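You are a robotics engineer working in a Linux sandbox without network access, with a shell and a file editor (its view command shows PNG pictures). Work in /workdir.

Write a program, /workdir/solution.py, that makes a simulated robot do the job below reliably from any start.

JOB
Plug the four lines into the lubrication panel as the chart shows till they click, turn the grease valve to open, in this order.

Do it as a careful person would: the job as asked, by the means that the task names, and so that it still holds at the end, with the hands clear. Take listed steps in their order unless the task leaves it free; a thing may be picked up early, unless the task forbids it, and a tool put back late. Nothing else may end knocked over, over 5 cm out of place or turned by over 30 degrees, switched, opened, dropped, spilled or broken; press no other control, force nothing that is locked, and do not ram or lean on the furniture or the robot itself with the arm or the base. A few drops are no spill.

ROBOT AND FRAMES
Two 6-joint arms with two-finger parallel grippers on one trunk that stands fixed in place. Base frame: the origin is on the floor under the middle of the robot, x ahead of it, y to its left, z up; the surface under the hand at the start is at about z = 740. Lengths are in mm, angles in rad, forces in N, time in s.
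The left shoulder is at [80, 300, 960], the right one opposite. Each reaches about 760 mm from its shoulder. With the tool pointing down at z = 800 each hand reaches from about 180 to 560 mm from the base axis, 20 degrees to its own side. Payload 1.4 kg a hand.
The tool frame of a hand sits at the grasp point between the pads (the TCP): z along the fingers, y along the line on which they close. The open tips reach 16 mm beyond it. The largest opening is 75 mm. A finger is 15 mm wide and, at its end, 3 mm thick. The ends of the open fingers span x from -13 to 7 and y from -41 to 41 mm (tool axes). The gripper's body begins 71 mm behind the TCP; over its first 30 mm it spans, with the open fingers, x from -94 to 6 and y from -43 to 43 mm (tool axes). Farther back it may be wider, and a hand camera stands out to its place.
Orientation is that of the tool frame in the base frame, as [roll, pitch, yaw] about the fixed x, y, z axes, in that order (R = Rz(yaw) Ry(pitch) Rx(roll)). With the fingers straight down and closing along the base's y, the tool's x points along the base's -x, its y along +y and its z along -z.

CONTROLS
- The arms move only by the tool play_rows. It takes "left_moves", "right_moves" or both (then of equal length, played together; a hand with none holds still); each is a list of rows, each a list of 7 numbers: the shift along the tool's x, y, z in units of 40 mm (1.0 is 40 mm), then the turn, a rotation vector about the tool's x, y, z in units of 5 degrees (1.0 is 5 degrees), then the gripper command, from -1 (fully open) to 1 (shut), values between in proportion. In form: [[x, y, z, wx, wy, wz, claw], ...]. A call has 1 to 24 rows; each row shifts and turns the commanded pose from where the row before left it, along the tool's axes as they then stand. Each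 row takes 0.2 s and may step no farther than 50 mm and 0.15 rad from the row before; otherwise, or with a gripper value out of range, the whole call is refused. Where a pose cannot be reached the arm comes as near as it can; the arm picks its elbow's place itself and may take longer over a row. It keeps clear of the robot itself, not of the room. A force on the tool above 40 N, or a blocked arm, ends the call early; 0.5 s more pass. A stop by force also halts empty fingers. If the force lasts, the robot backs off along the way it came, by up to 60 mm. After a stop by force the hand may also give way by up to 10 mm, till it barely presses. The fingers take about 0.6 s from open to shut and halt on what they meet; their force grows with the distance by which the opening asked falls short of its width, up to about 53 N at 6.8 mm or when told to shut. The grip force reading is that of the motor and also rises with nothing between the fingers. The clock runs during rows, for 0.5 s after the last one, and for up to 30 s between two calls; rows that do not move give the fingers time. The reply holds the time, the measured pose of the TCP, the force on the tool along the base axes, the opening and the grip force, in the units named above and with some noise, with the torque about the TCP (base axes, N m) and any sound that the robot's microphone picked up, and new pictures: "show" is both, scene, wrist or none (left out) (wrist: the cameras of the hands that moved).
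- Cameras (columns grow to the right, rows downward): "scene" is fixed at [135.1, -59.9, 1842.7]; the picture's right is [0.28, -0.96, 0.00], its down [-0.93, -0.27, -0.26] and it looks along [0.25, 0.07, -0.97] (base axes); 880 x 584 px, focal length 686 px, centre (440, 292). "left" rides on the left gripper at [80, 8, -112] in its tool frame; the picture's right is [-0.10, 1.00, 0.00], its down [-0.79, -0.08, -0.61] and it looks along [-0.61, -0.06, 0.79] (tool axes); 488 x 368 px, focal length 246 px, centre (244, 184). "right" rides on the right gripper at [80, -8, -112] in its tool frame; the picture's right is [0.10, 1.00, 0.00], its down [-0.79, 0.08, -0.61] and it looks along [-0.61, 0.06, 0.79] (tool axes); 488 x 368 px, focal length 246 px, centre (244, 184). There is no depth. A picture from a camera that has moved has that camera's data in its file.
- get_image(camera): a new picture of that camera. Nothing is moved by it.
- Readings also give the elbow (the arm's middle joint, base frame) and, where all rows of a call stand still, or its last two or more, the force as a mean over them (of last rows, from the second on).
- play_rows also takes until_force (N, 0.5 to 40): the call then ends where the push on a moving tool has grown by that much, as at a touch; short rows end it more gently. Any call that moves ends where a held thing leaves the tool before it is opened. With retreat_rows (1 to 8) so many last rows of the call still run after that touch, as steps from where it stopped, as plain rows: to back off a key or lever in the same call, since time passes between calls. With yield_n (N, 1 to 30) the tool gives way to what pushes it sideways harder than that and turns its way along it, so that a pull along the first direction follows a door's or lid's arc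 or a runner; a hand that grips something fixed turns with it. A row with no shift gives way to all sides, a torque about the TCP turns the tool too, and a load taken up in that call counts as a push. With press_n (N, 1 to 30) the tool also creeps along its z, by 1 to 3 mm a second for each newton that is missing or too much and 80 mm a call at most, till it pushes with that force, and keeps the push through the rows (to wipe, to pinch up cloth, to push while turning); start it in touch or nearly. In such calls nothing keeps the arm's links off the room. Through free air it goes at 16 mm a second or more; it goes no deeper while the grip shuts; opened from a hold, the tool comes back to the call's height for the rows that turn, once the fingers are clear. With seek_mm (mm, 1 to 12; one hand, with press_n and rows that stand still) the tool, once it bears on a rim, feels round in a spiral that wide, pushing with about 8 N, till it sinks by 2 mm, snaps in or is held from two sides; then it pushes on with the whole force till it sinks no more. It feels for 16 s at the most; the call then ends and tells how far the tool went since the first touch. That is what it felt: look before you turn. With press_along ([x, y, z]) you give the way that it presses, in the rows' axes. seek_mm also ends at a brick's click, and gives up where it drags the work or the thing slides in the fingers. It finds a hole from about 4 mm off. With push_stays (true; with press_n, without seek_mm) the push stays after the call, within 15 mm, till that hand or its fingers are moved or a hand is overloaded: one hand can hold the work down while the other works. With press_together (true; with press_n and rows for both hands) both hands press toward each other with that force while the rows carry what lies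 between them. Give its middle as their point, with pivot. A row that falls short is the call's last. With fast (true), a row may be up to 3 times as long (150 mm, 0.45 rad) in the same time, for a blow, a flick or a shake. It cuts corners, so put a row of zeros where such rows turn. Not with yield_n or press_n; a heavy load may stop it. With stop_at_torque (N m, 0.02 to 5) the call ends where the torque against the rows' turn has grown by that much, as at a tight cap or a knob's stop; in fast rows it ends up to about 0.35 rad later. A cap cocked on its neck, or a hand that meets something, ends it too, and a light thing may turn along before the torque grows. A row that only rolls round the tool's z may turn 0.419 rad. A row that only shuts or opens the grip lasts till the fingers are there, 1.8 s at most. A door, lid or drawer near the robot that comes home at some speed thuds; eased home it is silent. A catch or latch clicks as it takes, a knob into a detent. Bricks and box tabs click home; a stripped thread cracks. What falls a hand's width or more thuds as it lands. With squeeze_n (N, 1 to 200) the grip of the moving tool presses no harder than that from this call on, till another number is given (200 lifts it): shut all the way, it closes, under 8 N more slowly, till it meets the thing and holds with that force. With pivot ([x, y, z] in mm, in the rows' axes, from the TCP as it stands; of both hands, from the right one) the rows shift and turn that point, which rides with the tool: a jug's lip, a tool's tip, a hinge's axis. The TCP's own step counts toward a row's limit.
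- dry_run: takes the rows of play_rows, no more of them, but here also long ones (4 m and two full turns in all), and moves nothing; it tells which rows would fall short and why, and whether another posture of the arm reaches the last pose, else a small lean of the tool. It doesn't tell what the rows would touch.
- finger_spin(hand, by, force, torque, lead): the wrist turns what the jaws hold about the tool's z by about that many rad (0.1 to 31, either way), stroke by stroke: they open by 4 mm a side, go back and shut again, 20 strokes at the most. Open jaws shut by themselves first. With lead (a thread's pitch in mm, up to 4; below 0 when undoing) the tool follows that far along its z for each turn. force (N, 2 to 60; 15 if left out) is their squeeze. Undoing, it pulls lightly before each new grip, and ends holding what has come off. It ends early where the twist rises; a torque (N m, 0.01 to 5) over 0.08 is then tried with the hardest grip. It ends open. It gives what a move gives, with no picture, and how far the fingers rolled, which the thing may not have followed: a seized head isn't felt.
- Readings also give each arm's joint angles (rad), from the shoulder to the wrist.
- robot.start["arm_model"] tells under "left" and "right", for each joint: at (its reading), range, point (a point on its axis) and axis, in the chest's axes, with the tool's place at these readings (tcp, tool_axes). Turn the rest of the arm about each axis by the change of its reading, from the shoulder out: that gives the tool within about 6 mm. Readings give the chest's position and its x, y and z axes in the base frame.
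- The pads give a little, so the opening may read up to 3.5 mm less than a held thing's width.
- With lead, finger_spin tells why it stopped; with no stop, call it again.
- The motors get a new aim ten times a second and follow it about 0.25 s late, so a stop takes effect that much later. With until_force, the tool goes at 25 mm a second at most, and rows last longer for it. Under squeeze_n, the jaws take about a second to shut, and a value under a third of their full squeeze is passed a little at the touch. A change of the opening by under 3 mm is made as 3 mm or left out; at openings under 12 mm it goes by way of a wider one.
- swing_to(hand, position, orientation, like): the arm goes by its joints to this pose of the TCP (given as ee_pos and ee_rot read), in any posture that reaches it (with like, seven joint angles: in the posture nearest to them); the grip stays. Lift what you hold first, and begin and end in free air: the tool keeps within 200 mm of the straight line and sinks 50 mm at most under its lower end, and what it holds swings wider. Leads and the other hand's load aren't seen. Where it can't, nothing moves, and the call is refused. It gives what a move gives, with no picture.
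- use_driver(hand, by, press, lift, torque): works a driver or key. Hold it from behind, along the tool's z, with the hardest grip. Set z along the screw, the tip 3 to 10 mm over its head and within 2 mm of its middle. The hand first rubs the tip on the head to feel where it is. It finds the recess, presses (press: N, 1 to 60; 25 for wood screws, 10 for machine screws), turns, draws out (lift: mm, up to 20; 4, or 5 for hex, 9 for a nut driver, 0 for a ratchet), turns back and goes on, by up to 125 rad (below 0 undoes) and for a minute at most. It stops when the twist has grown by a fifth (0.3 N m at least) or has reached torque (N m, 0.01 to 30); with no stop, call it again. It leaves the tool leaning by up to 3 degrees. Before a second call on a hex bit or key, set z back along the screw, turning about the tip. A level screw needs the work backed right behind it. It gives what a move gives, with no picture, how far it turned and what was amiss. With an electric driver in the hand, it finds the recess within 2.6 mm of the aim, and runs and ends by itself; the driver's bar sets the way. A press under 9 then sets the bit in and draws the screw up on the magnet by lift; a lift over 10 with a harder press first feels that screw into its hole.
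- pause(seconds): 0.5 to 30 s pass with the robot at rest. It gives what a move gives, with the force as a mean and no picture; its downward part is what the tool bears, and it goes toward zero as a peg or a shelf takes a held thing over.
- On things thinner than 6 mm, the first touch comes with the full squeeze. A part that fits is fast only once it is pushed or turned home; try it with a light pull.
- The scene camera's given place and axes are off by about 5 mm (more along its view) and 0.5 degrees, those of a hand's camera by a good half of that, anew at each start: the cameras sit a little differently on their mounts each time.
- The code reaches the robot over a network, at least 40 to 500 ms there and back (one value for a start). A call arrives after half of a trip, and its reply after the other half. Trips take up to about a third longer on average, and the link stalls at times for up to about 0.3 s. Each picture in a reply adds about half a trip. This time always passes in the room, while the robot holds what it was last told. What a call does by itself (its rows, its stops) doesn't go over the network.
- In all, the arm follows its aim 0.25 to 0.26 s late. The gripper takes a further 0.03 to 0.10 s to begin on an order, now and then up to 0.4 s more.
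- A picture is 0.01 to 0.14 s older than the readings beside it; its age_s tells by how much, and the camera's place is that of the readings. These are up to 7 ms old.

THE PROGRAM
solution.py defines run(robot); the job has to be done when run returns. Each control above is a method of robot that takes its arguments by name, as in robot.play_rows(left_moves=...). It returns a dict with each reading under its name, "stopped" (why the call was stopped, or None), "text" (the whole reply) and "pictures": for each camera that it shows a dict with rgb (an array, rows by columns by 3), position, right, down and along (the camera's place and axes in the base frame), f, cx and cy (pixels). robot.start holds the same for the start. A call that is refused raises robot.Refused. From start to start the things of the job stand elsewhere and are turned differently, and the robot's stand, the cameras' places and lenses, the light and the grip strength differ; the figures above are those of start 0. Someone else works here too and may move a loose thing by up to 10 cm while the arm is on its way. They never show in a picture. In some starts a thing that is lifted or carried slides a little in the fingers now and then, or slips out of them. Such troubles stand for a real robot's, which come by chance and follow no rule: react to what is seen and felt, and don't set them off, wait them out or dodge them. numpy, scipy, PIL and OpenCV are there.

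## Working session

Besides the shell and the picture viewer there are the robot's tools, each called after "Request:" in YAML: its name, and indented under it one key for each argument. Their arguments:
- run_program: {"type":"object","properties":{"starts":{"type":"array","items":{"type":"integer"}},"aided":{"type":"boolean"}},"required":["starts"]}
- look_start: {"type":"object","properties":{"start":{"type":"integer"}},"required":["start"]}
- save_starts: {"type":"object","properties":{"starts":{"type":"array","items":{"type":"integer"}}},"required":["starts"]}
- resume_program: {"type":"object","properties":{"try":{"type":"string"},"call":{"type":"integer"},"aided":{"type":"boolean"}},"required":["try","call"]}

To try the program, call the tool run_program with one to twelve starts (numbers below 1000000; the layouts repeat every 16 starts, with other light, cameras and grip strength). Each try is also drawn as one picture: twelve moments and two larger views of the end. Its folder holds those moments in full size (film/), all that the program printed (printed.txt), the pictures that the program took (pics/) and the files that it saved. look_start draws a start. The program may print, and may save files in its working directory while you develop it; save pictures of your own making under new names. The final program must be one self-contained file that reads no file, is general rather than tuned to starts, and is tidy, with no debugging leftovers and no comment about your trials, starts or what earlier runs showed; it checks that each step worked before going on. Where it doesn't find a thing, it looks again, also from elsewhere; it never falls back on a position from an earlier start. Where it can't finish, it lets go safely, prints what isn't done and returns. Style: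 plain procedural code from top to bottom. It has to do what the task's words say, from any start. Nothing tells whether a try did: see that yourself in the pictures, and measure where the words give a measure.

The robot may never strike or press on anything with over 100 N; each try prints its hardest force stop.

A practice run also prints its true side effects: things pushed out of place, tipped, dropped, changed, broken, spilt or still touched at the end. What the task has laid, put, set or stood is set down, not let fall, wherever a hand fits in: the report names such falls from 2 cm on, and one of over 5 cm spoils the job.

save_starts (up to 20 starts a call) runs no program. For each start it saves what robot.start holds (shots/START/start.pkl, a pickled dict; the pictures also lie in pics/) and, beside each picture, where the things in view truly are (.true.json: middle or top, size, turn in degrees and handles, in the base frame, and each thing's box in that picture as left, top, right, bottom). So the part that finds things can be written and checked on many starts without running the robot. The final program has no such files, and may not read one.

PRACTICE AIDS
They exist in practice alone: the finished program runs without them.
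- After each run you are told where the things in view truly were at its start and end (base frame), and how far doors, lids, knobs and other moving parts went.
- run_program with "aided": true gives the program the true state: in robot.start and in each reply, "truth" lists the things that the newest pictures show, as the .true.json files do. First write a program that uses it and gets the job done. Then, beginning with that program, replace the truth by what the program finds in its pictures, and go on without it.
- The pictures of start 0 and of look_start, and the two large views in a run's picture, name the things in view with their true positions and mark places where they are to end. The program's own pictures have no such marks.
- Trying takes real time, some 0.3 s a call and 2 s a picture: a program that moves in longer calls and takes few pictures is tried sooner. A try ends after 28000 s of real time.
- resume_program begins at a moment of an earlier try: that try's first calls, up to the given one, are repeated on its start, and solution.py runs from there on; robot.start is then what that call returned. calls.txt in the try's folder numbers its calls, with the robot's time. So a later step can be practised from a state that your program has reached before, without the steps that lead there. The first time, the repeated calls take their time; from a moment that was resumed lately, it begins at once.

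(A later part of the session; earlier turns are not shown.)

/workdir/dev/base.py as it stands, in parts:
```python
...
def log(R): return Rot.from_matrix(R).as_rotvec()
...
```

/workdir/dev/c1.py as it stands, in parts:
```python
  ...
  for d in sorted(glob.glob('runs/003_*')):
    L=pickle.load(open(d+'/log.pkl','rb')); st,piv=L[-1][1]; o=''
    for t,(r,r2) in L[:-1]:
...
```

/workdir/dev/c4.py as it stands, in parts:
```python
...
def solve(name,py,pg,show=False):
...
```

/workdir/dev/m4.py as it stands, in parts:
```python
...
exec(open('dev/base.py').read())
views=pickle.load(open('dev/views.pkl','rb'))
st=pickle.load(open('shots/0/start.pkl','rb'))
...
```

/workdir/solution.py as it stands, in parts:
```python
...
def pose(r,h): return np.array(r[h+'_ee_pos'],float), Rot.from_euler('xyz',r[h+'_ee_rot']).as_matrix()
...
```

```bash
cd /workdir
cat > dev/p1_arm.py <<'EOF'
"""Plugs the four grease lines into the lubrication panel as its chart shows, then opens the grease valve.

Lengths are in mm. Headings and tilts are in degrees: heading 0 is straight ahead, and a tilted hand
points forward and down, which keeps its wedge-shaped fingers off the panel.
"""
import itertools

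import cv2
import numpy as np
from scipy.optimize import least_squares
from scipy.spatial.transform import Rotation

UP = np.array([0.0, 0.0, 1.0])
AHEAD = np.array([1.0, 0.0, 0.0])

# The panel, measured from the middle of its row of sockets.
SOCKET_Y = np.array([225, 150, 67.5, 22.5, -22.5, -67.5, -150, -225])
SOCKET_HEIGHT = 46.0
BLOCK_TOP = 20.0
VALVE_PIVOT = np.array([72.0, 0.0, 40.0])
NOMINAL_TABLE = 740.0

# The arms: moving joints, their errors, and the hand.
JOINTS = [0, 1, 3, 4, 5, 6]
ERROR_SPREAD = np.r_[0.5, 0.5, 0.5, 4.0, 2.0, 3.0, [2.5] * 3, [0.3] * 3, [1.5] * 3]
SAG_PER_NM = np.radians([0.0, 0.05, 0.015, 0.35, 0.9, 0.0])
BASE_PLAY = np.radians(0.11)
FULL_OPENING = 75.0


# ---------------------------------------------------------------- geometry

def turn(vector):
    return cv2.Rodrigues(np.asarray(vector, float))[0]


def turn_of(matrix):
    return Rotation.from_matrix(matrix).as_rotvec()


def unit(vector):
    return vector / np.linalg.norm(vector)


def wrap(degrees):
    return (degrees + 180) % 360 - 180


def level(heading):
    return np.array([np.cos(np.radians(heading)), np.sin(np.radians(heading)), 0.0])


def heading_of(vector):
    return np.degrees(np.arctan2(vector[1], vector[0]))


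def facing(heading, tilt, roll=0.0):
    """The tool's orientation for a heading, a tilt, and a roll about the heading."""
    return Rotation.from_euler('yxz', [-tilt, roll, heading], degrees=True).as_matrix() @ np.diag([-1.0, 1.0, -1.0])


# ---------------------------------------------------------------- arm model

def make_arm(robot, name):
    model = robot.start['arm_model'][name]
    chest = np.array(robot.start['chest position'])
    axes = np.array(model['axis'], float)[JOINTS]
    arm = dict(robot=robot, name=name, side=1 if name == 'left' else -1,
               axes=axes / np.linalg.norm(axes, axis=1)[:, None], points=np.array(model['point'])[JOINTS] + chest,
               home=np.array(model['at'])[JOINTS], limits=np.array(model['range'])[JOINTS],
               home_tcp=np.array(model['tcp']) + chest,
               home_axes=Rotation.from_matrix(np.array(model['tool_axes']).T).as_matrix(),
               errors=np.zeros(len(ERROR_SPREAD)), shift=np.zeros(3), sightings=[], play=0.0, opening=FULL_OPENING)
    arm['q'] = arm['home']
    note_reply(arm, robot.start)
    arm['aim'] = arm['read']
    return arm


def forward(arm, q):
    """Tool position and axes as the motors would read them, with each joint's axis and a point on it."""
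    rot, shift, axes, points = np.eye(3), np.zeros(3), [], []
    for axis, point, angle in zip(arm['axes'], arm['points'], q - arm['home']):
        axes.append(rot @ axis)
        points.append(rot @ point + shift)
        step = turn(axis * angle)
        shift = shift + rot @ (point - step @ point)
        rot = rot @ step
    return rot @ arm['home_tcp'] + shift, rot @ arm['home_axes'], np.array(axes), np.array(points)


def posture(arm, q, play=0.0):
    """What the error model needs to know of a posture: the joints' lines, and their sag and play."""
    tcp, rot, axes, points = forward(arm, q)
    centres = np.array([(points[1] + points[2]) / 2, (points[2] + points[3]) / 2, points[4], points[5],
                        tcp + rot @ [-44, 0, -95]])
    weights = 9.81 * np.array([1.3, 0.9, 0.45, 0.4, 0.7])
    levers = np.array([weights[max(j - 1, 0):] @ (centres[max(j - 1, 0):] - points[j]) for j in range(6)])
    torques = (levers[:, 0] * axes[:, 1] - levers[:, 1] * axes[:, 0]) / 1000
    return dict(axes=axes, points=points, give=SAG_PER_NM * torques + np.r_[play, np.zeros(5)])


def bend(stance, errors, position, rot):
    """Moves a pose on the hand by the joints' errors."""
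    angles = np.radians(errors[:6]) + stance['give']
    for j in range(5, -1, -1):
        step = turn(stance['axes'][j] * angles[j])
        position, rot = stance['points'][j] + step @ (position - stance['points'][j]), step @ rot
    return position, rot


def zero_shift(arm, errors):
    """The joints' errors leave the TCP nearly right in the home posture; this is the shift that says so."""
    stance = dict(axes=arm['axes'], points=arm['points'], give=np.zeros(6))
    return arm['home_tcp'] - bend(stance, errors, arm['home_tcp'], np.eye(3))[0] + errors[12:15]


def true_pose(arm):
    position, rot = bend(posture(arm, arm['q'], arm['play']), arm['errors'], *arm['read'])
    return position + arm['shift'], rot


def solve_arm(arm, position, rot, q, margin=0.03):
    """Joint readings that bring the hand truly to a pose, or near it, and whether they get there."""
    low, high = arm['limits'][:, 0] + margin, arm['limits'][:, 1] - margin
    low[2] = 0.65
    give = None
    for _ in range(25):
        if give is None:
            give = np.radians(arm['errors'][:6]) + posture(arm, q, arm['play'])['give']
            fresh = True
        tcp, axes_now, axes, points = forward(arm, q + give)
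        miss = np.r_[(position - arm['shift'] - tcp) / 300, turn_of(rot @ axes_now.T)]
        if np.abs(miss).max() < 2e-4:
            if fresh:
                return q, True
            give = None
            continue
        jacobian = np.r_[np.cross(axes, tcp - points).T / 300, axes.T]
        step = np.linalg.solve(jacobian.T @ jacobian + 1e-3 * np.eye(6), jacobian.T @ miss)
        before, q = q, np.clip(q + step * min(1.0, 0.5 / np.abs(step).max()), low, high)
        fresh = False
        if np.abs(q - before).max() < 1e-5:
            break
    return q, False


def reaches(arm, position, rot, margin=0.08):
    """Whether the arm can take this pose with some room left in its joints."""
    azimuth = heading_of(position - arm['points'][0])
    seed = arm['home'].copy()
    seed[0] += np.radians(azimuth) * arm['axes'][0, 2]
    seed[5] += np.radians(np.clip(wrap(heading_of(np.cross(rot[:, 1], UP)) - azimuth), -110, 110)) * arm['axes'][5, 2]
    q, reached = solve_arm(arm, position, rot, seed, margin)
    return reached and q[2] > 0.8


# ---------------------------------------------------------------- moving

def note_reply(arm, reply):
    name = arm['name']
    q = np.array(reply[name + '_joint angles'])[JOINTS]
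    arm['play'] = float(np.clip(arm['play'] - (q[0] - arm['q'][0]), -BASE_PLAY, BASE_PLAY))
    arm['q'] = q
    arm['read'] = (np.array(reply[name + '_ee_pos'], float),
                   Rotation.from_euler('xyz', reply[name + '_ee_rot']).as_matrix())
    arm['width'] = reply[name + '_gripper_width']
    arm['force'] = np.array(reply[name + '_ft_force'], float)


def play(arm, aims, show='none', **options):
    """Plays one row for each commanded pose, and returns the last reply."""
    rows, (position, rot) = [], arm['aim']
    claw = float(np.clip(1 - 2 * arm['opening'] / FULL_OPENING, -1, 1))
    for next_position, next_rot in aims:
        shift, twist = next_position - position, turn_of(rot.T @ next_rot)
        count = max(1, int(np.ceil(max(np.linalg.norm(shift) / 48, np.linalg.norm(twist) / 0.145))))
        for k in range(count):
            local = (rot @ turn(twist * k / count)).T @ shift / count
            rows.append([*map(float, local / 40), *map(float, np.degrees(twist) / count / 5), claw])
        position, rot = next_position, next_rot
    arm['aim'] = (position, rot)
    for first in range(0, len(rows), 24):
        reply = arm['robot'].play_rows(**{arm['name'] + '_moves': rows[first:first + 24]}, show=show, **options)
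        note_reply(arm, reply)
        if reply['stopped']:
            arm['aim'] = arm['read']
            break
    return reply


def hold(arm, rows=1, **options):
    return play(arm, [arm['aim']] * rows, **options)


def set_opening(arm, opening, rows=3):
    arm['opening'] = opening
    return hold(arm, rows)


def move(arm, *poses, step=45.0):
    """Takes the hand along straight lines through true poses; tells whether it went unhindered."""
    (position, rot), q, aims = true_pose(arm), arm['q'], []
    for goal, goal_rot in poses:
        # The heading turns the way that the wrist can follow, which is not always the shorter one.
        ends = []
        for point, axes in ((position, rot), (goal, goal_rot)):
            azimuth, heading = heading_of(point - arm['points'][0]), heading_of(np.cross(axes[:, 1], UP))
            ends.append(np.radians(azimuth + wrap(heading - azimuth)))
        swing = ends[1] - ends[0]
        lean = turn_of(rot.T @ turn(-swing * UP) @ goal_rot)
        count = int(np.ceil(max(np.linalg.norm(goal - position) / step,
                                np.hypot(swing, np.linalg.norm(lean)) / (0.003 * step), 1)))
        for share in np.arange(1, count + 1) / count:
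            q, _ = solve_arm(arm, position + share * (goal - position),
                             turn(share * swing * UP) @ rot @ turn(share * lean), q)
            aims.append(forward(arm, q)[:2])
        position, rot = goal, goal_rot
    return not play(arm, aims)['stopped']


def nudge(arm, shift, twist=np.zeros(3), rows=1, **options):
    """Shifts and turns the commanded pose, in the base's axes."""
    position, rot = arm['aim']
    shares = np.arange(1, rows + 1) / rows
    return play(arm, [(position + shift * share, turn(twist * share) @ rot) for share in shares], **options)


def settle(arm, goal, goal_rot, within=0.6, tries=5):
    """Works against the joints' friction and sag till the hand truly stands at the pose."""
    for _ in range(tries):
        position, rot = true_pose(arm)
        twist = turn_of(goal_rot @ rot.T)
        if np.linalg.norm(goal - position) < within and np.linalg.norm(twist) < np.radians(1.5 * within):
            break
        nudge(arm, goal - position, twist)
    return np.linalg.norm(goal - true_pose(arm)[0])


def park(arm):
    position, rot = true_pose(arm)
    rest = np.array([300.0, 350.0 * arm['side'], 930.0])
    if np.linalg.norm(position - rest) > 15:
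        arm['opening'] = FULL_OPENING
        move(arm, (np.r_[position[:2], max(position[2], 890.0)], rot), (rest, facing(10 * arm['side'], 5)))


EOF
cat > dev/p2_panel.py <<'EOF'
# ---------------------------------------------------------------- pictures

def view_of(picture):
    return dict(rgb=picture['rgb'], f=picture['f'], centre=np.array([picture['cx'], picture['cy']]) - 0.5,
                eye=np.array(picture['position'], float),
                axes=np.c_[picture['right'], picture['down'], picture['along']])


def place_camera(view, errors, shift):
    """Puts a hand camera's view where the arm's errors truly leave it."""
    eye, axes, tool = view['as_read']
    eye, axes = bend(view['stance'], errors, eye + tool @ errors[6:9],
                     turn(tool @ np.radians(errors[9:12])) @ axes)
    view['eye'], view['axes'] = eye + shift, axes


def look(arm):
    """A picture from the hand's camera, taken at rest."""
    view = view_of(hold(arm, show='wrist')['pictures'][arm['name']])
    view['as_read'] = (view['eye'], view['axes'], arm['read'][1])
    view['stance'] = posture(arm, arm['q'], arm['play'])
    view['tool'] = true_pose(arm)
    view['width'] = arm['width']
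    place_camera(view, arm['errors'], arm['shift'])
    return view


def project(view, points):
    local = (points - view['eye']) @ view['axes']
    return local[..., :2] / np.maximum(local[..., 2:], 1.0) * view['f'] + view['centre']


def sample(image, pixels, method=cv2.INTER_LINEAR):
    """The image's values at a 2D array of pixels; zero outside it."""
    pixels = np.clip(pixels, -5000, 5000).astype(np.float32)
    return cv2.remap(image, pixels[..., 0], pixels[..., 1], method)


def shares(rgb):
    """Each colour's share of a pixel's brightness."""
    rgb = rgb.astype(np.float32)
    return (rgb + 6) / (rgb.sum(-1, keepdims=True) + 18)


# ---------------------------------------------------------------- the panel

def find_panel_roughly(views):
    """Where the green blocks, the grey manifold and the red caps fit the pictures best, and how well."""
    bearings = SOCKET_Y[np.abs(SOCKET_Y) > 100]
    green = [(x, y + dy, z) for y in bearings for dy in (-19, 19) for x, z in ((0, -5), (0, 10), (32, 20), (45, 20))]
    grey = [(x, y, z) for y in (-88, -45, 0, 45, 88) for x, z in ((0, -20), (0, 10), (10, 20), (35, 20))]
    red = [(72, y, 43) for y in (-35, -50, -65)]
    xs, ys = np.meshgrid(np.arange(340, 640, 5.0), np.arange(-260, 260, 5.0))
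    origins = np.c_[xs.ravel(), ys.ravel(), np.full(xs.size, NOMINAL_TABLE + SOCKET_HEIGHT)]
    total = 0.0
    for view in views:
        r, g, b = shares(view['rgb']).transpose(2, 0, 1)
        maps = ((g - r > 0.04) & (g > b), (np.abs(r - b) < 0.07) & (g - r < 0.04), (r - g > 0.28))
        for mask, points, weight in zip(maps, (green, grey, red), (1.0, 0.3, 0.3)):
            blurred = cv2.GaussianBlur(mask.astype(np.float32), (0, 0), 2.5)
            total = total + weight * sample(blurred, project(view, origins[:, None] + points)).mean(1)
    return origins[total.argmax()], total.max() / len(views)


def face_picture(view, origin, ys, zs):
    """The view straightened onto the plane of the sockets."""
    y, z = np.meshgrid(ys, zs)
    points = origin + np.stack([0 * y, y, z], -1)
    return sample(view['rgb'], project(view, points), cv2.INTER_CUBIC).astype(np.float32)


def ring_likeness(face, scale):
    """How well each place of a straightened view looks like a socket: a dark hole in a brass ring."""
    def disc(radius):
        grid = np.arange(-round(radius * scale), round(radius * scale) + 1) / scale
        return np.hypot(*np.meshgrid(grid, grid))

    radii = disc(6.5)
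    pattern = np.where(radii < 3, 0, np.where(radii < 4.2, 1, 0.6)).astype(np.float32)
    pattern = cv2.GaussianBlur(pattern, (0, 0), 0.8 * scale)
    grey = cv2.GaussianBlur(face.mean(2), (0, 0), 0.5 * scale)
    likeness = cv2.matchTemplate(np.pad(grey, len(radii) // 2, 'edge'), pattern, cv2.TM_CCOEFF_NORMED)
    radii = disc(13)
    ring, around = 1.0 * ((radii > 4.5) & (radii < 7.5)), 1.0 * ((radii > 10) & (radii < 13))
    r, g, b = shares(face).transpose(2, 0, 1)
    brass = cv2.filter2D(r - b, -1, ring / ring.sum() - around / around.sum())
    on_green = cv2.filter2D(g - r, -1, around / around.sum()) > 0.04
    return likeness * (brass > 0.03), on_green


def match_socket_row(view, origin):
    """Tells the sockets apart in a view whose place is known only roughly: (socket, pixel) pairs."""
    ys, zs = np.arange(350, -350, -1.0), np.arange(100, -100, -1.0)
    likeness, on_green = ring_likeness(face_picture(view, origin, ys, zs), 1)
    rows, cols = np.nonzero((likeness == cv2.dilate(likeness, np.ones((9, 9)))) & (likeness > 0.45))
    keep = np.argsort(-likeness[rows, cols])[:14]
    rows, cols = rows[keep], cols[keep]
    spots = ys[cols] + 1j * zs[rows]
    wrong_block = 100.0 * (on_green[rows, cols] != (np.abs(SOCKET_Y) > 100)[:, None])
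    best, pairs = 0.0, []
    for a, b in itertools.permutations(range(len(spots)), 2):
        for s, t in itertools.combinations(range(8), 2):
            stretch = (spots[a] - spots[b]) / (SOCKET_Y[s] - SOCKET_Y[t])
            if abs(stretch - 1) > 0.3:
                continue
            expected = spots[a] + stretch * (SOCKET_Y - SOCKET_Y[s])
            gaps = np.abs(expected[:, None] - spots) + wrong_block
            found = np.nonzero(gaps.min(1) < 9)[0]
            score = (1 - gaps.min(1)[found] / 30).sum() - np.abs(expected - SOCKET_Y).mean() / 100
            if score > best:
                best, pairs = score, [(k, spots[gaps[k].argmin()]) for k in found]
    return [(k, project(view, origin + [0, spot.real, spot.imag])) for k, spot in pairs] if len(pairs) >= 4 else []


def sight_sockets(view, origin, within, sockets=range(8)):
    """The open sockets that show near their expected places, to a fraction of a pixel: (socket, pixel) pairs."""
    scale, pairs = 3, []
    offsets = np.arange((within + 13) * scale, -(within + 13) * scale - 1, -1) / scale
    for k in sockets:
        face = face_picture(view, origin, SOCKET_Y[k] + offsets, offsets)
        likeness = ring_likeness(face, scale)[0][13 * scale:-13 * scale, 13 * scale:-13 * scale]
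        i, j = np.unravel_index(likeness.argmax(), likeness.shape)
        if likeness[i, j] < 0.68 or min(i, j) == 0 or max(i, j) == len(likeness) - 1:
            continue
        if face[i + 5 * scale:i + 21 * scale, j + 5 * scale:j + 21 * scale].sum(2).min() == 0:
            continue
        row, col = likeness[i, j - 1:j + 2], likeness[i - 1:i + 2, j]
        dj, di = (0.5 * (v[0] - v[2]) / (v[0] - 2 * v[1] + v[2] - 1e-9) for v in (row, col))
        spot = origin + [0, SOCKET_Y[k] + within - (j + dj) / scale, within - (i + di) / scale]
        pairs.append((k, project(view, spot)))
    return pairs


def fit_arms(cell):
    """Fits both arms' errors and the panel's place to all the sockets sighted so far."""
    arms, size = cell['arms'], len(ERROR_SPREAD)

    def misses(x):
        origin = x[-3:]
        out = [(origin - cell['rough_origin']) / [30, 30, 1.5]]
        for n, arm in enumerate(arms):
            errors = x[n * size:(n + 1) * size]
            shift = zero_shift(arm, errors)
            out.append(errors / ERROR_SPREAD)
            for view, pairs in arm['sightings']:
                place_camera(view, errors, shift)
                points = origin + np.array([[0, SOCKET_Y[k], 0] for k, _ in pairs])
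                miss = (project(view, points) - [pixel for _, pixel in pairs]).ravel() / 0.5
                out.append(miss / (1 + (miss / 3) ** 2) ** 0.25)
        return np.concatenate(out)

    x = least_squares(misses, np.r_[arms[0]['errors'], arms[1]['errors'], cell['origin']], max_nfev=25,
                      x_scale=np.r_[ERROR_SPREAD, ERROR_SPREAD, 3, 3, 3], diff_step=None).x
    misses(x)
    cell['origin'], cell['table'] = x[-3:], x[-1] - SOCKET_HEIGHT
    for n, arm in enumerate(arms):
        arm['errors'] = x[n * size:(n + 1) * size]
        arm['shift'] = zero_shift(arm, arm['errors'])


def calibrate(cell, arm):
    """Looks at the sockets from several postures to learn where this arm's hand and camera truly are."""
    side, good = arm['side'], 0
    stations = [(-75, 45, 60, 0, 28, 0), (-60, 160, 50, 0, 30, 0), (-55, 130, 105, -28, 2, 0),
                (-70, 30, 70, 32, 22, 0), (-90, 185, 65, -42, 35, 0), (-130, 90, 100, 0, 12, 0),
                (-50, 110, 45, 8, 38, 12), (-50, 0, 60, -10, 22, -10),
                (-60, 90, 50, 0, 30, 0), (-50, -30, 50, 0, 32, 0), (-60, 130, 80, 20, 15, 0)]
    for x, y, z, heading, tilt, roll in stations:
        position, rot = cell['origin'] + [x, side * y, z], facing(side * heading, tilt, side * roll)
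        if good >= 7 or not reaches(arm, position, rot):
            continue
        move(arm, (position, rot))
        view = look(arm)
        pairs = match_socket_row(view, cell['origin']) if good == 0 else sight_sockets(view, cell['origin'], 14)
        if len(pairs) < 2:
            continue
        for _ in range(2):
            arm['sightings'] = arm['sightings'][:good] + [(view, pairs)]
            fit_arms(cell)
            pairs = sight_sockets(view, cell['origin'], 4) or pairs
        good += 1
    park(arm)
    return good >= 3


EOF
cat > dev/devtools.py <<'EOF'
# ---- development only
import pickle, time
np.set_printoptions(suppress=True, linewidth=170, precision=2)
LOG = []
_look = look
def look(arm, tag=''):
    import inspect
    v = _look(arm)
    v['tag'] = tag or inspect.stack()[1].function; v['hand'] = arm['name']; v['errors'] = arm['errors'].copy(); v['n'] = len(LOG)
    v['truth'] = arm.get('reply', {}).get('truth'); v['t'] = arm.get('reply', {}).get('t')
    LOG.append(v)
    return v
_note = note_reply
def note_reply(arm, reply):
    _note(arm, reply); arm['reply'] = reply
def dump(**extra):
    pickle.dump((LOG, extra), open('log.pkl', 'wb'))
EOF
cat > dev/e3.py <<'EOF'
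def run(robot):
    try: run2(robot)
    finally: dump()
def run2(robot):
    st=robot.start
    cell=dict(arms=[make_arm(robot,'left'),make_arm(robot,'right')])
    o,s=find_panel_roughly([view_of(st['pictures']['scene'])]); print('rough',o,s)
    cell['origin']=cell['rough_origin']=o
    for arm in cell['arms']:
        t0=time.process_time()
        print(calibrate(cell,arm),cell['origin'],arm['errors'],[len(p) for _,p in arm['sightings']],time.process_time()-t0)
    for arm in cell['arms']:
        print([np.abs(project(v,cell['origin']+np.array([[0,SOCKET_Y[k],0] for k,_ in p]))-[u for _,u in p]).max().round(1).item() for v,p in arm['sightings']])
    arm=cell['arms'][0]
    T=[t for t in st['truth'] if t['name'].startswith('blue')]
    c=max((np.array(t['centre']) for t in T if 'plug' in t['name']),key=lambda c:c[1])
    e=max((np.array(k) for k in T[0]['corners']),key=lambda c:c[1]); d=unit(c-e); hd=heading_of(d)
    tilt=25; R=facing(hd,tilt); P=c-d*13+UP*11.8
    arm['opening']=32
    move(arm,(P+UP*70,R)); look(arm,'above')
    move(arm,(P+UP*25,R)); print(settle(arm,P+UP*25,R)); look(arm,'near')
    for k in (12,4,0):
        nudge(arm,P+UP*k-true_pose(arm)[0]); print(k,true_pose(arm)[0]-P,arm['force'])
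    print(settle(arm,P,R),true_pose(arm)[0]-P,arm['force']); look(arm,'down')
    r=set_opening(arm,0,5); print('width',arm['width'],r['left_grasp_force'],true_pose(arm)[0]-P,arm['force']); look(arm,'shut')
    move(arm,(P+UP*60,R),step=20); look(arm,'lift'); print('width',arm['width'])
    tipl=R.T@(c+d*26-P); print('tip in tool',tipl)
    S=cell['origin']+[0,225,0]; R=facing(0,tilt); G=S-R@tipl
    move(arm,(G+[-50,0,25],R),(G+[-30,0,0],R),step=20); look(arm,'30')
    for k in (20,10,4):
        nudge(arm,G-AHEAD*k-true_pose(arm)[0]); print(k,true_pose(arm)[0]-G,arm['force']); look(arm,str(k))
    print(settle(arm,G-AHEAD*3,R,0.4),true_pose(arm)[0]-G); look(arm,'3')
    for k in range(10):
        r=nudge(arm,AHEAD*3); print(k,true_pose(arm)[0]-G,arm['force'],arm['width'],r['stopped'],[l for l in r['text'].split('\n') if not l.startswith(('left','right','chest','t:'))])
        if k%3==0: look(arm,f'in{k}')
        if r['stopped']: break
    set_opening(arm,28); look(arm,'open')
    move(arm,(G+[-10,0,50],R),step=20); look(arm,'off')
EOF
cat dev/p1_arm.py dev/p2_panel.py dev/devtools.py dev/e3.py > solution.py
python3 - <<'EOF'
exec(open('/workdir/solution.py').read())
import json
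for s in range(16):
    d=pickle.load(open(f'/workdir/shots/{s}/start.pkl','rb'))
    piv=[t for t in json.load(open(f'/workdir/shots/{s}/pics/000_scene.true.json'))['things'] if 'valve' in t['name']][0]['pivot']
    o,sc=find_panel_roughly([view_of(d['pictures']['scene'])]); print(s,(o-piv+[72,0,0])[:2],round(float(sc),2),end='; ')
EOF
```

```text
0 [17. -5.] 1.26; 1 [-3. -5.] 0.49; 2 [ 7. 10.] 1.26; 3 [12. 10.] 1.39; 4 [7. 5.] 1.29; 5 [7. 0.] 1.32; 6 [-13.   0.] 1.34; 7 [27.  5.] 0.82; 8 [  7. -10.] 1.3; 9 [-3.  0.] 1.13; 10 [2. 0.] 1.39; 11 [-3.  5.] 1.14; 12 [7. 0.] 1.38; 13 [12.  5.] 1.22; 14 [17.  5.] 1.39; 15 [ 2. -5.] 1.41; 
```

Request:
run_program:
  starts: [0]
  aided: true

```text
start 0: the program ran to its end; ended at 103 s after 82 calls; force stops 0; side effects: none; picture: runs/004_start0/film.png
truly, at the start (base frame, mm): red grease line middle [407.0, -75.0, 744.0]; red line plug middle [404.0, 179.0, 747.0], turned 92.0 degrees; red line plug middle [408.0, -329.0, 747.0], turned 82.0 degrees; yellow grease line middle [328.0, 182.0, 744.0]; yellow line plug middle [329.0, 436.0, 747.0], turned 96.0 degrees; yellow line plug middle [328.0, -72.0, 747.0], turned 88.0 degrees; blue grease line middle [437.0, 150.0, 744.0]; blue line plug middle [424.0, 404.0, 747.0], turned 92.0 degrees; blue line plug middle [449.0, -104.0, 747.0], turned 92.0 degrees; green grease line middle [283.0, -65.0, 744.0]; green line plug middle [286.0, 189.0, 747.0], turned 91.0 degrees; green line plug middle [282.0, -319.0, 747.0], turned 90.0 degrees; grease valve middle [540.0, 17.0, 826.0], turned to 0.0 degrees (shut 0.0, open 90.0); safety goggles middle [500.0, -630.0, 672.0], turned -60.0 degrees; grease line chart middle [785.0, -117.0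, 873.0], turned -99.0 degrees
truly, at the end (base frame, mm): red grease line middle [406.0, -75.0, 744.0]; red line plug middle [404.0, 179.0, 747.0], turned 93.0 degrees; red line plug middle [408.0, -329.0, 747.0], turned 84.0 degrees; yellow grease line middle [327.0, 182.0, 744.0]; yellow line plug middle [329.0, 436.0, 747.0], turned 94.0 degrees; yellow line plug middle [328.0, -72.0, 747.0], turned 85.0 degrees; blue grease line middle [387.0, 121.0, 745.0]; blue line plug middle [438.0, 345.0, 747.0], turned -7.0 degrees; blue line plug middle [451.0, -117.0, 747.0], turned -73.0 degrees; green grease line middle [283.0, -65.0, 744.0]; green line plug middle [286.0, 189.0, 747.0], turned 91.0 degrees; green line plug middle [282.0, -319.0, 747.0], turned 90.0 degrees; grease valve middle [540.0, 17.0, 826.0], turned to 0.0 degrees (shut 0.0, open 90.0); safety goggles middle [500.0, -630.0, 672.0], turned -60.0 degrees
truly, parts that move: grease valve turns from 0 (shut) to 90 (open) degrees: 0 at the start, 0 to 0 on the way, 0 at the end
rough [485.  55. 786.] 1.2624276
True [466.13  58.82 785.93] [ 0.94 -0.03  0.76 -2.99  1.57  1.32 -1.25  0.17  5.1  -0.15  0.   -0.02  0.05 -0.01  0.07] [6, 5, 2, 4, 3, 6, 5] 2.2409356160000002
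True [466.59  60.5  785.36] [ 0.27  0.65 -0.34 -5.94 -1.02  0.39  4.43 -0.05 -0.52  0.06 -0.13 -0.01 -0.41 -1.37  0.97] [8, 5, 4, 5, 4, 6, 5] 3.949694158
[0.9, 0.4, 0.5, 0.3, 0.3, 0.6, 0.7]
[0.8, 0.8, 0.7, 0.7, 0.1, 0.6, 0.5]
0.5163725198924318
12 [ 2.3  -0.05 14.57] [-1.7 -0.5  1.9]
4 [-0.18 -0.66  4.29] [0.9 0.6 1.2]
0 [ 0.35 -0.68  0.2 ] [0.4 0.3 0.4]
0.06197111212736953 [ 0.02 -0.05 -0.03] [-2.2 -1.4  0.3]
width 14.2 53.3 [0.81 0.13 0.09] [0.4 0.4 0.9]
width 14.2
tip in tool [-30.36  -0.    27.18]
20 [-20.17   0.52  -0.51] [-6.9  0.   1.2]
10 [-9.49 -0.84  0.31] [-4.5  0.4  0.8]
4 [-4.01 -0.57 -0.38] [-2.7  0.5  0.4]
2.1413745975251346 [-4.6   0.45 -1.34]
0 [-0.91 -0.43  0.62] [-2.3  0.2  0. ] 13.9 None []
1 [-0.35  0.21  0.35] [-2.8  0.2 -0.6] 13.9 None []
2 [-0.04 -0.01 -0.74] [-2.9  0.4 -0.5] 13.9 None []
3 [ 0.22 -0.01 -2.47] [-6.9  0.8  0.1] 13.9 None []
4 [ 0.41 -0.06 -3.76] [-3.7  0.   0.2] 13.7 None []
5 [ 0.63  0.14 -4.34] [-8.1  0.4 -0.3] 13.7 None []
6 [ 0.97 -0.26 -5.24] [-4.1  0.1  0.4] 13.7 None []
7 [ 1.21 -0.16 -5.85] [-3.2  0.4 -1.5] 13.2 None []
8 [ 1.33 -0.36 -6.48] [-4.   0.   0.1] 12.5 None []
9 [ 1.68  0.18 -7.87] [-6.  -0.4  0.1] 12.5 None []
```

```bash
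cd /workdir; cat > dev/sheet.py <<'EOF'
import sys,pickle,numpy as np,cv2
# usage: sheet.py run_dir first last [x y w h scale cols]
L,_=pickle.load(open(sys.argv[1]+'/log.pkl','rb'))
a=sys.argv[2:]
idx=[int(i) for i in a[0].split(',')] if ',' in a[0] else range(int(a[0].split(':')[0]),min(int(a[0].split(':')[1]),len(L)))
x,y,w,h,s,c=[float(k) if i==4 else int(k) for i,k in enumerate(a[1:])] if len(a)>1 else (0,0,488,368,1,4)
ims=[]
for i in idx:
    v=L[i]; im=v['rgb'][:,:,::-1]
    if im.shape[1]>500: im=cv2.resize(im,(int(w*s),int(h*s)),interpolation=cv2.INTER_AREA)
    else: im=cv2.resize(im[y:y+h,x:x+w],(int(w*s),int(h*s)),interpolation=cv2.INTER_CUBIC)
    im=im.copy(); cv2.putText(im,f"{i} {v['tag']}",(4,18),0,.6,(255,255,255),2); ims.append(im)
while len(ims)%c: ims.append(ims[0]*0)
cv2.imwrite('v/a.png',np.vstack([np.hstack(ims[i:i+c]) for i in range(0,len(ims),c)]))
EOF
python3 dev/sheet.py runs/004_start0 14:30 170 50 150 150 2.7 4
```

```text
(no output)
```

View /workdir/v/a.png

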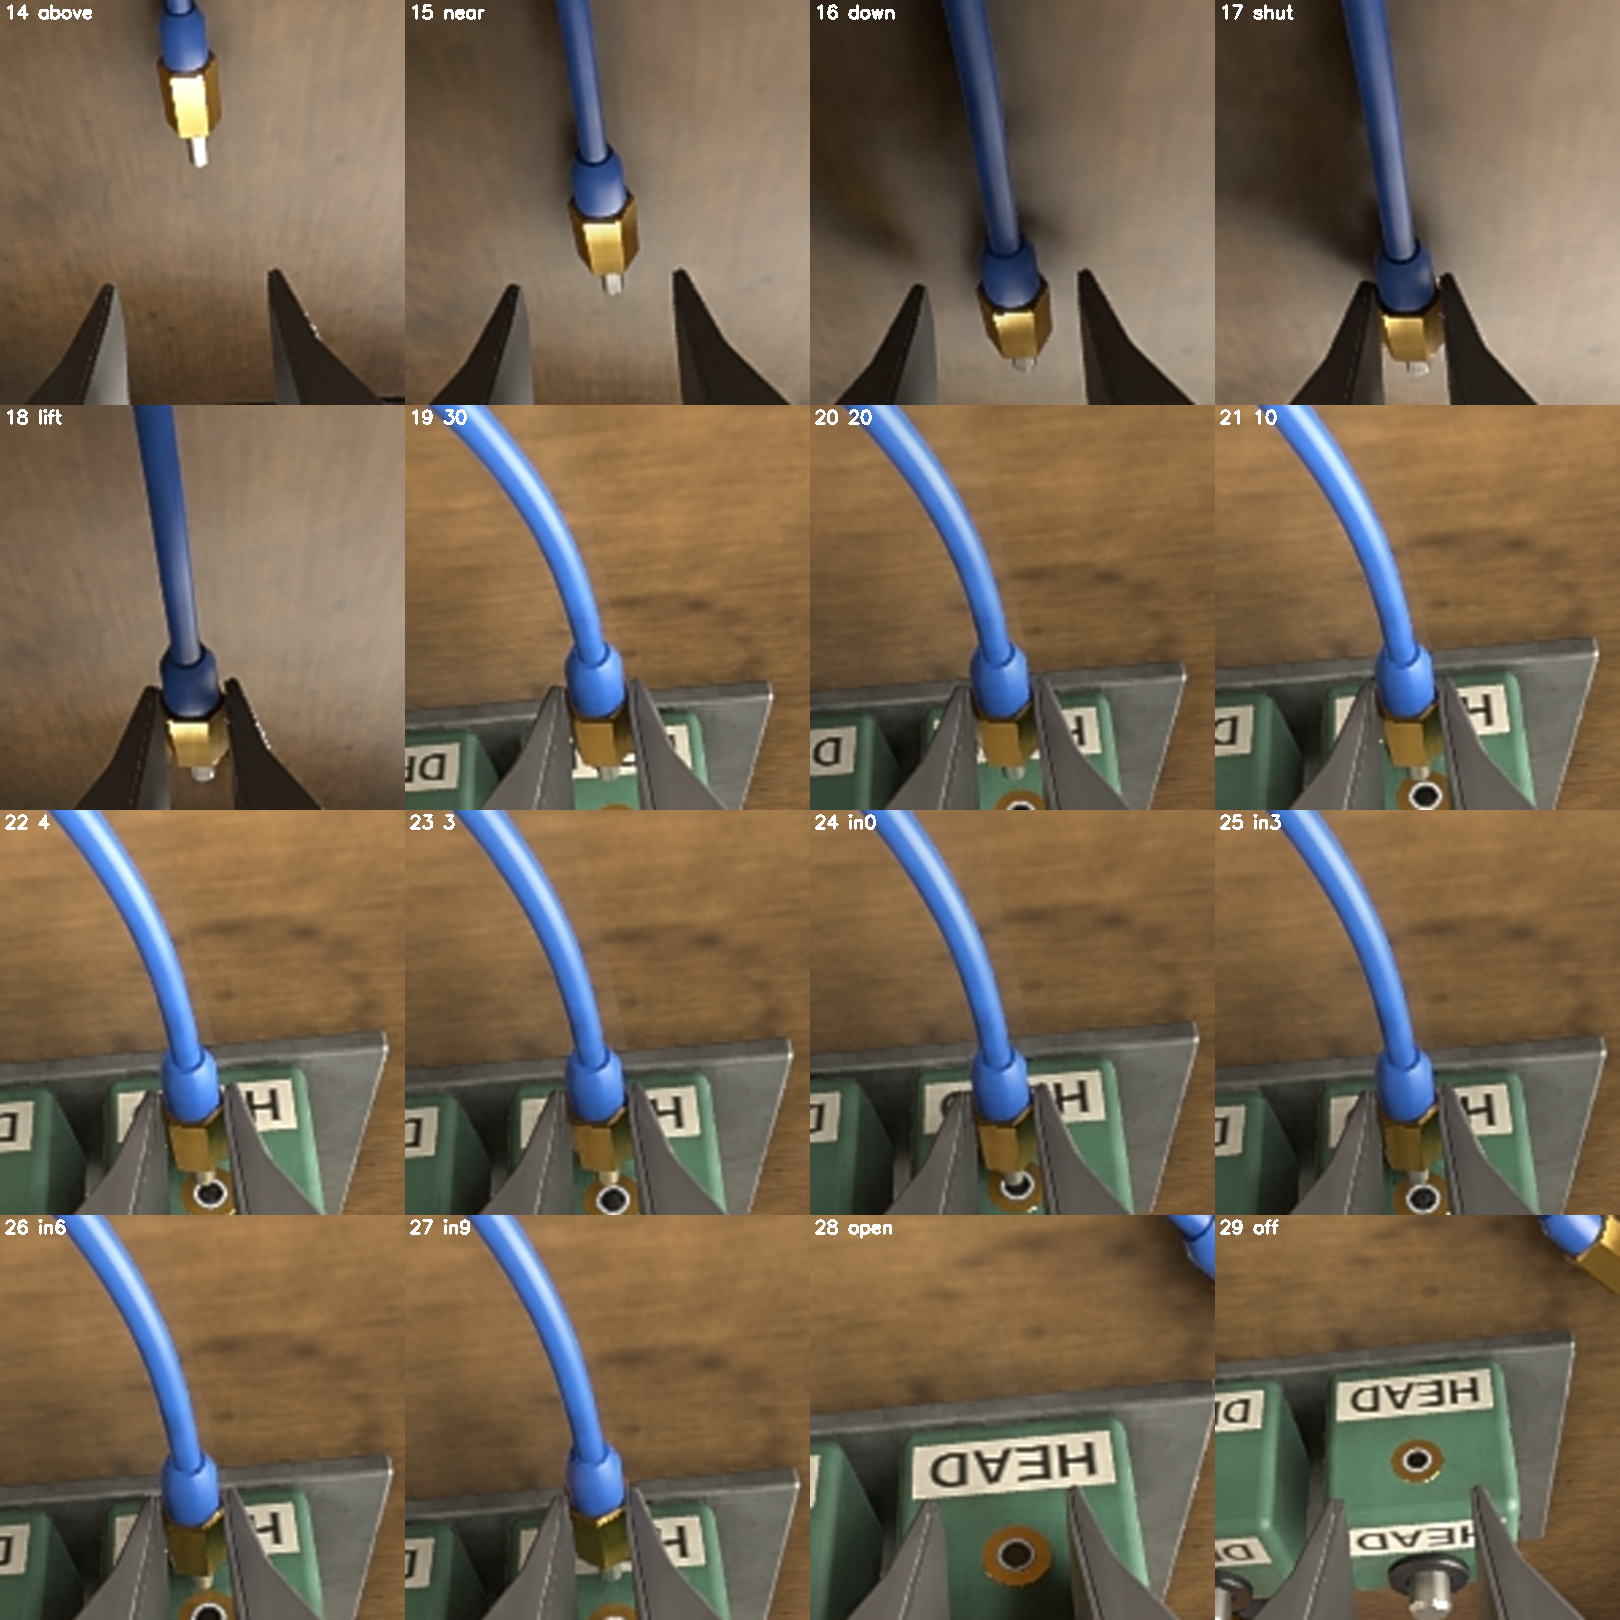

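```bash
cd /workdir
cat > dev/m5.py <<'EOF'
exec(open('dev/p1_arm.py').read()+open('dev/p2_panel.py').read())
import pickle
V=pickle.load(open('dev/views.pkl','rb'))
out=[]
for t,c,hd in (('c',(404,179),92),('d',(404,179),92),('f',(404,179),92),('rd',(449,-104),-88),('rb',(449,-104),-88),('j',(404,179),92)):
    v=[v for v in V if v['t']==t][0]; p=v['p']; O=np.array([470.22,60,784.14])
    w=dict(rgb=p['rgb'],f=p['f'],centre=np.array([243.5,183.5]),eye=np.array([467,60,786])+(v['C']-O)*225/226,axes=v['M'])
    c=np.array([*c,747.]); d=level(hd); n=unit(np.cross(d,c-w['eye'])); n*=np.sign(n[2])
    S,T=np.meshgrid(np.arange(-40,35,.1),np.arange(15,-15,-.1))
    o=sample(p['rgb'],project(w,c+S[...,None]*d+T[...,None]*n),cv2.INTER_CUBIC)[:,:,::-1].copy()
    for s in range(-40,35,5): cv2.line(o,((s+40)*10,0),((s+40)*10,20),(255,255,255)); cv2.putText(o,str(s),((s+40)*10,34),0,.45,(255,255,255))
    for s in range(-10,11,5): cv2.line(o,(0,150+s*10),(20,150+s*10),(255,255,255))
    out.append(o)
cv2.imwrite('v/a.png',np.hstack([np.vstack(out[:3]),np.vstack(out[3:])]))
EOF
python3 dev/m5.py
```

```text
(no output)
```

View /workdir/v/a.png

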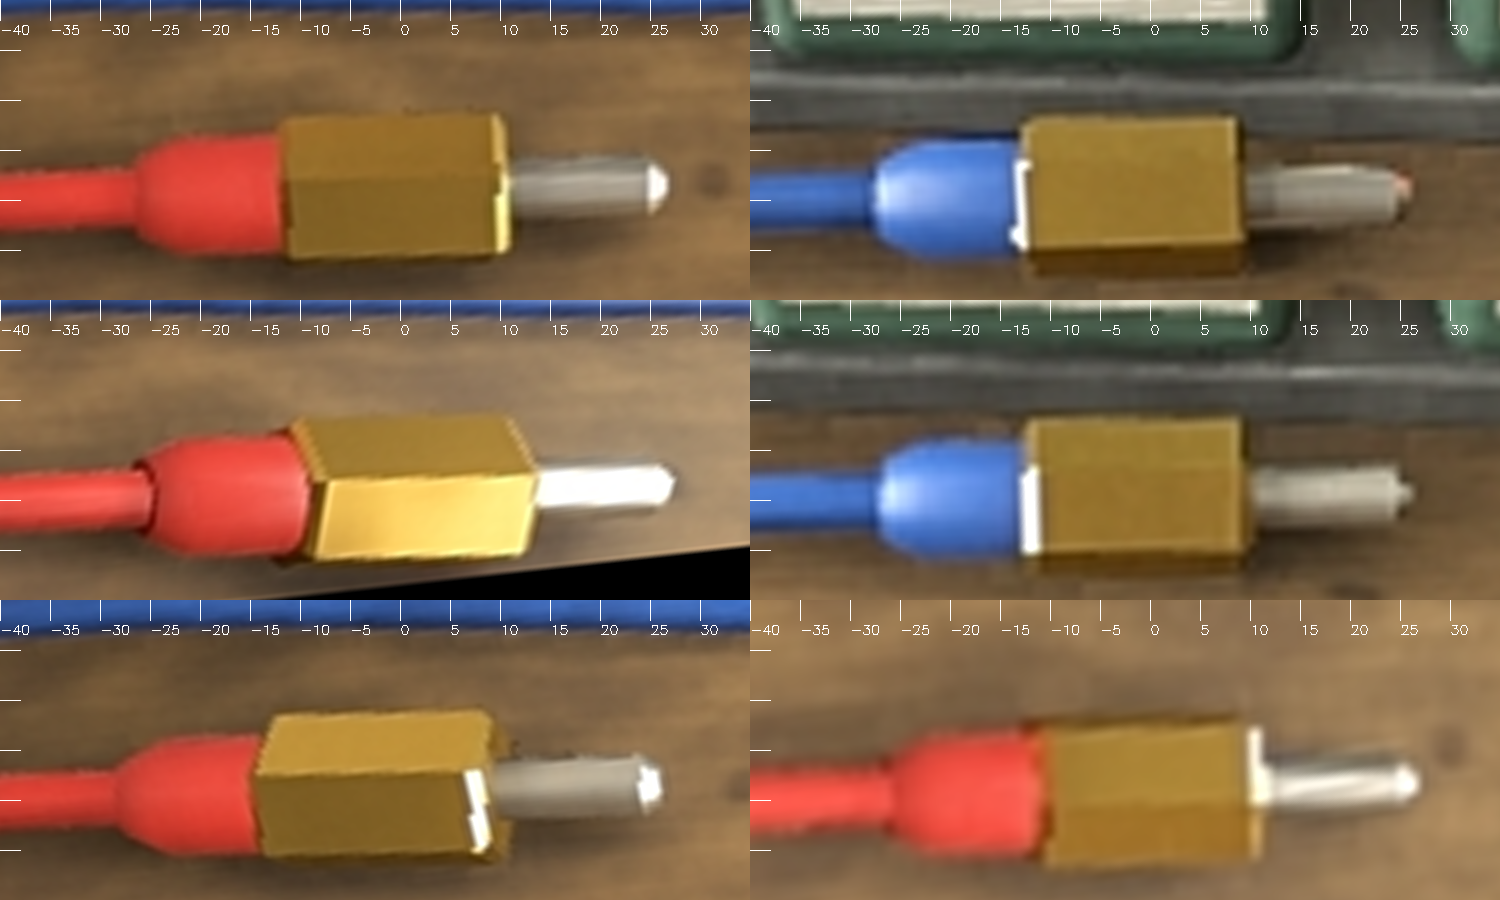

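```bash
cd /workdir
python3 - <<'EOF'
s=open('dev/devtools.py').read()
s=s.replace("_note(arm, reply); arm['reply'] = reply","""_note(arm, reply); arm['reply'] = reply
    if 'aim' in arm: CALLS.append(dict(h=arm['name'], aim=arm['aim'], read=arm['read'], q=arm['q'], f=arm['force'], m=reply[arm['name'] + '_moment'], t=reply['t'], stopped=reply['stopped'], w=arm['width'], n=len(LOG)))""").replace("LOG = []","LOG = []; CALLS = []").replace("(LOG, extra)","(LOG, dict(extra, calls=CALLS))")
open('dev/devtools.py','w').write(s)
s=open('dev/e3.py').read()
s=s[:s.index("    S=cell['origin']")]+'''    S=cell['origin']+[0,225,0]; R=facing(0,tilt); G=S-R@tipl+UP*1.5
    def rep(k,r):
        p,Q=true_pose(arm); print(k,'tip',p+Q@tipl-S,np.degrees(turn_of(Q@R.T)),'F',arm['force'],arm['width'],r['stopped'],[l for l in r['text'].split('\\n') if not l.startswith(('left','right','chest','t:'))])
    move(arm,(G+[-50,0,25],R),(G+[-30,0,0],R),step=20)
    for k in (20,10,5,3,2,1):
        p,Q=true_pose(arm); r=nudge(arm,G-AHEAD*k-p,turn_of(R@Q.T)); rep(k,r)
    look(arm,'1')
    KP=np.array([80,80,80,10,10,10.])
    def push(dF):
        p,Q,ax,pt=forward(arm,arm['q']); tau=np.cross(ax,p+Q@tipl-pt)@AHEAD*dF/1000
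        qa=solve_arm(dict(arm,errors=arm['errors']*0,shift=np.zeros(3)),*arm['aim'],arm['q'])[0]
        a0=forward(arm,qa); a1=forward(arm,qa+tau/KP)
        return nudge(arm,a1[0]-a0[0],turn_of(a1[1]@a0[1].T),rows=2)
    for k in range(14):
        r=push(1.0 if k<6 else 2.0); rep(k,r)
        if k%2==0: look(arm,f'in{k}')
        if r['stopped'] or 'click' in r['text']: break
    look(arm,'end')
    p,Q=true_pose(arm); move(arm,(p,Q)); rep('relax',hold(arm))
    set_opening(arm,28); look(arm,'open')
    move(arm,(G+[-10,0,50],R),step=20); look(arm,'off')
    move(arm,(G+[-10,-60,50],facing(40,20))); look(arm,'off')
'''
open('dev/e4.py','w').write(s)
EOF
cat dev/p1_arm.py dev/p2_panel.py dev/devtools.py dev/e4.py > solution.py
```

```text
(no output)
```

Request:
run_program:
  starts: [0]
  aided: true

```text
start 0: the program ran to its end; ended at 115 s after 91 calls; force stops 0; side effects: none; picture: runs/005_start0/film.png
truly, at the start (base frame, mm): red grease line middle [407.0, -75.0, 744.0]; red line plug middle [404.0, 179.0, 747.0], turned 92.0 degrees; red line plug middle [408.0, -329.0, 747.0], turned 82.0 degrees; yellow grease line middle [328.0, 182.0, 744.0]; yellow line plug middle [329.0, 436.0, 747.0], turned 96.0 degrees; yellow line plug middle [328.0, -72.0, 747.0], turned 88.0 degrees; blue grease line middle [437.0, 150.0, 744.0]; blue line plug middle [424.0, 404.0, 747.0], turned 92.0 degrees; blue line plug middle [449.0, -104.0, 747.0], turned 92.0 degrees; green grease line middle [283.0, -65.0, 744.0]; green line plug middle [286.0, 189.0, 747.0], turned 91.0 degrees; green line plug middle [282.0, -319.0, 747.0], turned 90.0 degrees; grease valve middle [540.0, 17.0, 826.0], turned to 0.0 degrees (shut 0.0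, open 90.0); safety goggles middle [500.0, -630.0, 672.0], turned -60.0 degrees; grease line chart middle [785.0, -117.0, 873.0], turned -99.0 degrees
truly, at the end (base frame, mm): red grease line middle [406.0, -75.0, 744.0]; red line plug middle [404.0, 179.0, 747.0], turned 92.0 degrees; red line plug middle [408.0, -329.0, 747.0], turned 83.0 degrees; yellow grease line middle [328.0, 182.0, 744.0]; yellow line plug middle [329.0, 436.0, 747.0], turned 95.0 degrees; yellow line plug middle [328.0, -72.0, 747.0], turned 89.0 degrees; blue grease line middle [380.0, 115.0, 755.0]; blue line plug middle [453.0, 285.0, 789.0], turned 11.0 degrees; blue line plug middle [453.0, -114.0, 747.0], turned -149.0 degrees; green grease line middle [283.0, -65.0, 744.0]; green line plug middle [286.0, 189.0, 747.0], turned 91.0 degrees; green line plug middle [282.0, -319.0, 747.0], turned 90.0 degrees; grease valve middle [540.0, 17.0, 826.0], turned to 0.0 degrees (shut 0.0, open 90.0); safety goggles middle [500.0, -630.0, 672.0], turned -60.0 degrees
truly, parts that move: grease valve turns from 0 (shut) to 90 (open) degrees: 0 at the start, 0 to 0 on the way, 0 at the end
rough [485.  55. 786.] 1.2624276
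True [466.16  59.53 785.54] [ 0.86 -0.04  0.77 -2.67  1.44  1.26 -1.6   0.12  4.62 -0.1   0.05 -0.02  0.05 -0.01  0.46] [6, 5, 3, 4, 5, 6, 5] 2.263251368
True [466.91  60.52 785.17] [-0.07  0.85 -0.56 -5.79 -0.99  0.26  4.33 -0.94 -1.74 -0.01  0.03 -0.02 -0.64 -0.82  0.67] [8, 5, 4, 5, 4, 6, 5] 3.9227713900000003
[0.9, 0.4, 0.8, 0.7, 0.4, 0.5, 0.5]
[0.3, 0.6, 1.3, 0.4, 0.7, 0.6, 0.3]
2.4833857741590166
12 [ 1.23 -0.39 15.98] [-7.1  0.3  0.7]
4 [-0.7  -0.88  5.17] [ 0.  -0.3  0.7]
0 [-0.57 -0.91 -1.23] [-2.1 -0.7  1.4]
0.9096991800031692 [-0.53  0.7  -0.24] [ 1.2 -0.7 -0.4]
width 14.4 53.2 [-1.27 -0.51 -1.44] [ 1.3  0.4 -0.2]
width 14.4
tip in tool [-30.36  -0.    27.18]
20 tip [-18.27  -1.01   1.86] [-0.19 -0.25  0.06] F [-1.2 -0.5  2.6] 14.4 None []
10 tip [-10.09  -1.18   1.41] [-0.07 -0.23 -0.18] F [-2.9 -0.2 -0.3] 14.4 None []
5 tip [-4.3 -1.   1.8] [ 0.03 -0.22 -0.24] F [-3.2 -0.3  0.3] 14.4 None []
3 tip [-3.52  0.4   1.43] [-0.06  0.18 -0.06] F [-2.1 -0.1 -0.6] 14.4 None []
2 tip [-1.41  0.72  1.48] [ 0.04  0.07 -0.01] F [ 0.5 -0.4 -0.4] 14.4 None []
1 tip [-1.4   0.52  1.47] [ 0.04  0.07 -0.01] F [-1.5  1.4  0.4] 14.4 None []
0 tip [1.69 0.86 2.66] [-0.08 -0.45  0.22] F [-1.1  0.5 -0.7] 14.4 None []
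1 tip [3.28 0.14 2.26] [-0.19 -0.72  0.18] F [-5.1 -0.7  0.5] 14.4 None []
2 tip [3.91 0.2  1.96] [-0.08 -0.72  0.17] F [-3.5  0.  -1.9] 14.4 None []
3 tip [4.74 0.31 2.27] [-0.09 -0.89  0.23] F [-6.5 -0.1 -1.3] 14.4 None []
4 tip [5.32 0.45 2.36] [-0.09 -1.01  0.23] F [-9.2 -1.  -0.7] 14.4 None []
5 tip [6.19 0.2  2.86] [ 0.01 -1.24  0.21] F [-2.   1.3 -5.7] 14.4 None []
6 tip [ 7.56 -0.06  3.4 ] [-0.21 -1.46  0.29] F [-0.5  0.2 -3.3] 14.4 None []
7 tip [11.56  0.15  3.69] [-0.12 -2.37  0.22] F [-7.3  0.9 -5.5] 14.4 None []
8 tip [12.57  0.43  3.97] [-0.13 -2.48  0.23] F [-15.   -0.4  -4.4] 14.4 None []
9 tip [9.71 0.57 2.79] [-0.12 -1.97  0.23] F [ 0.5 -1.2 -1. ] 14.4 None ['stops so far: 1']
10 tip [10.34  0.37  3.27] [-0.22 -2.2   0.18] F [-3.   0.3 -0.2] 14.4 None ['stops so far: 1']
11 tip [10.86  0.23  3.51] [-0.12 -2.25  0.22] F [-8.7 -1.4 -2.4] 14.4 None ['stops so far: 1']
12 tip [11.68  0.21  3.78] [-0.12 -2.48  0.22] F [-9.   0.4 -1.7] 14.4 None ['stops so far: 1']
13 tip [12.32  0.54  4.41] [-0.13 -2.65  0.27] F [-9.   0.5 -2. ] 14.4 None ['stops so far: 1']
relax tip [ 9.41 -0.15  2.55] [-0.11 -2.03  0.17] F [-1.9 -0.3  1.2] 14.4 None ['stops so far: 1']
```

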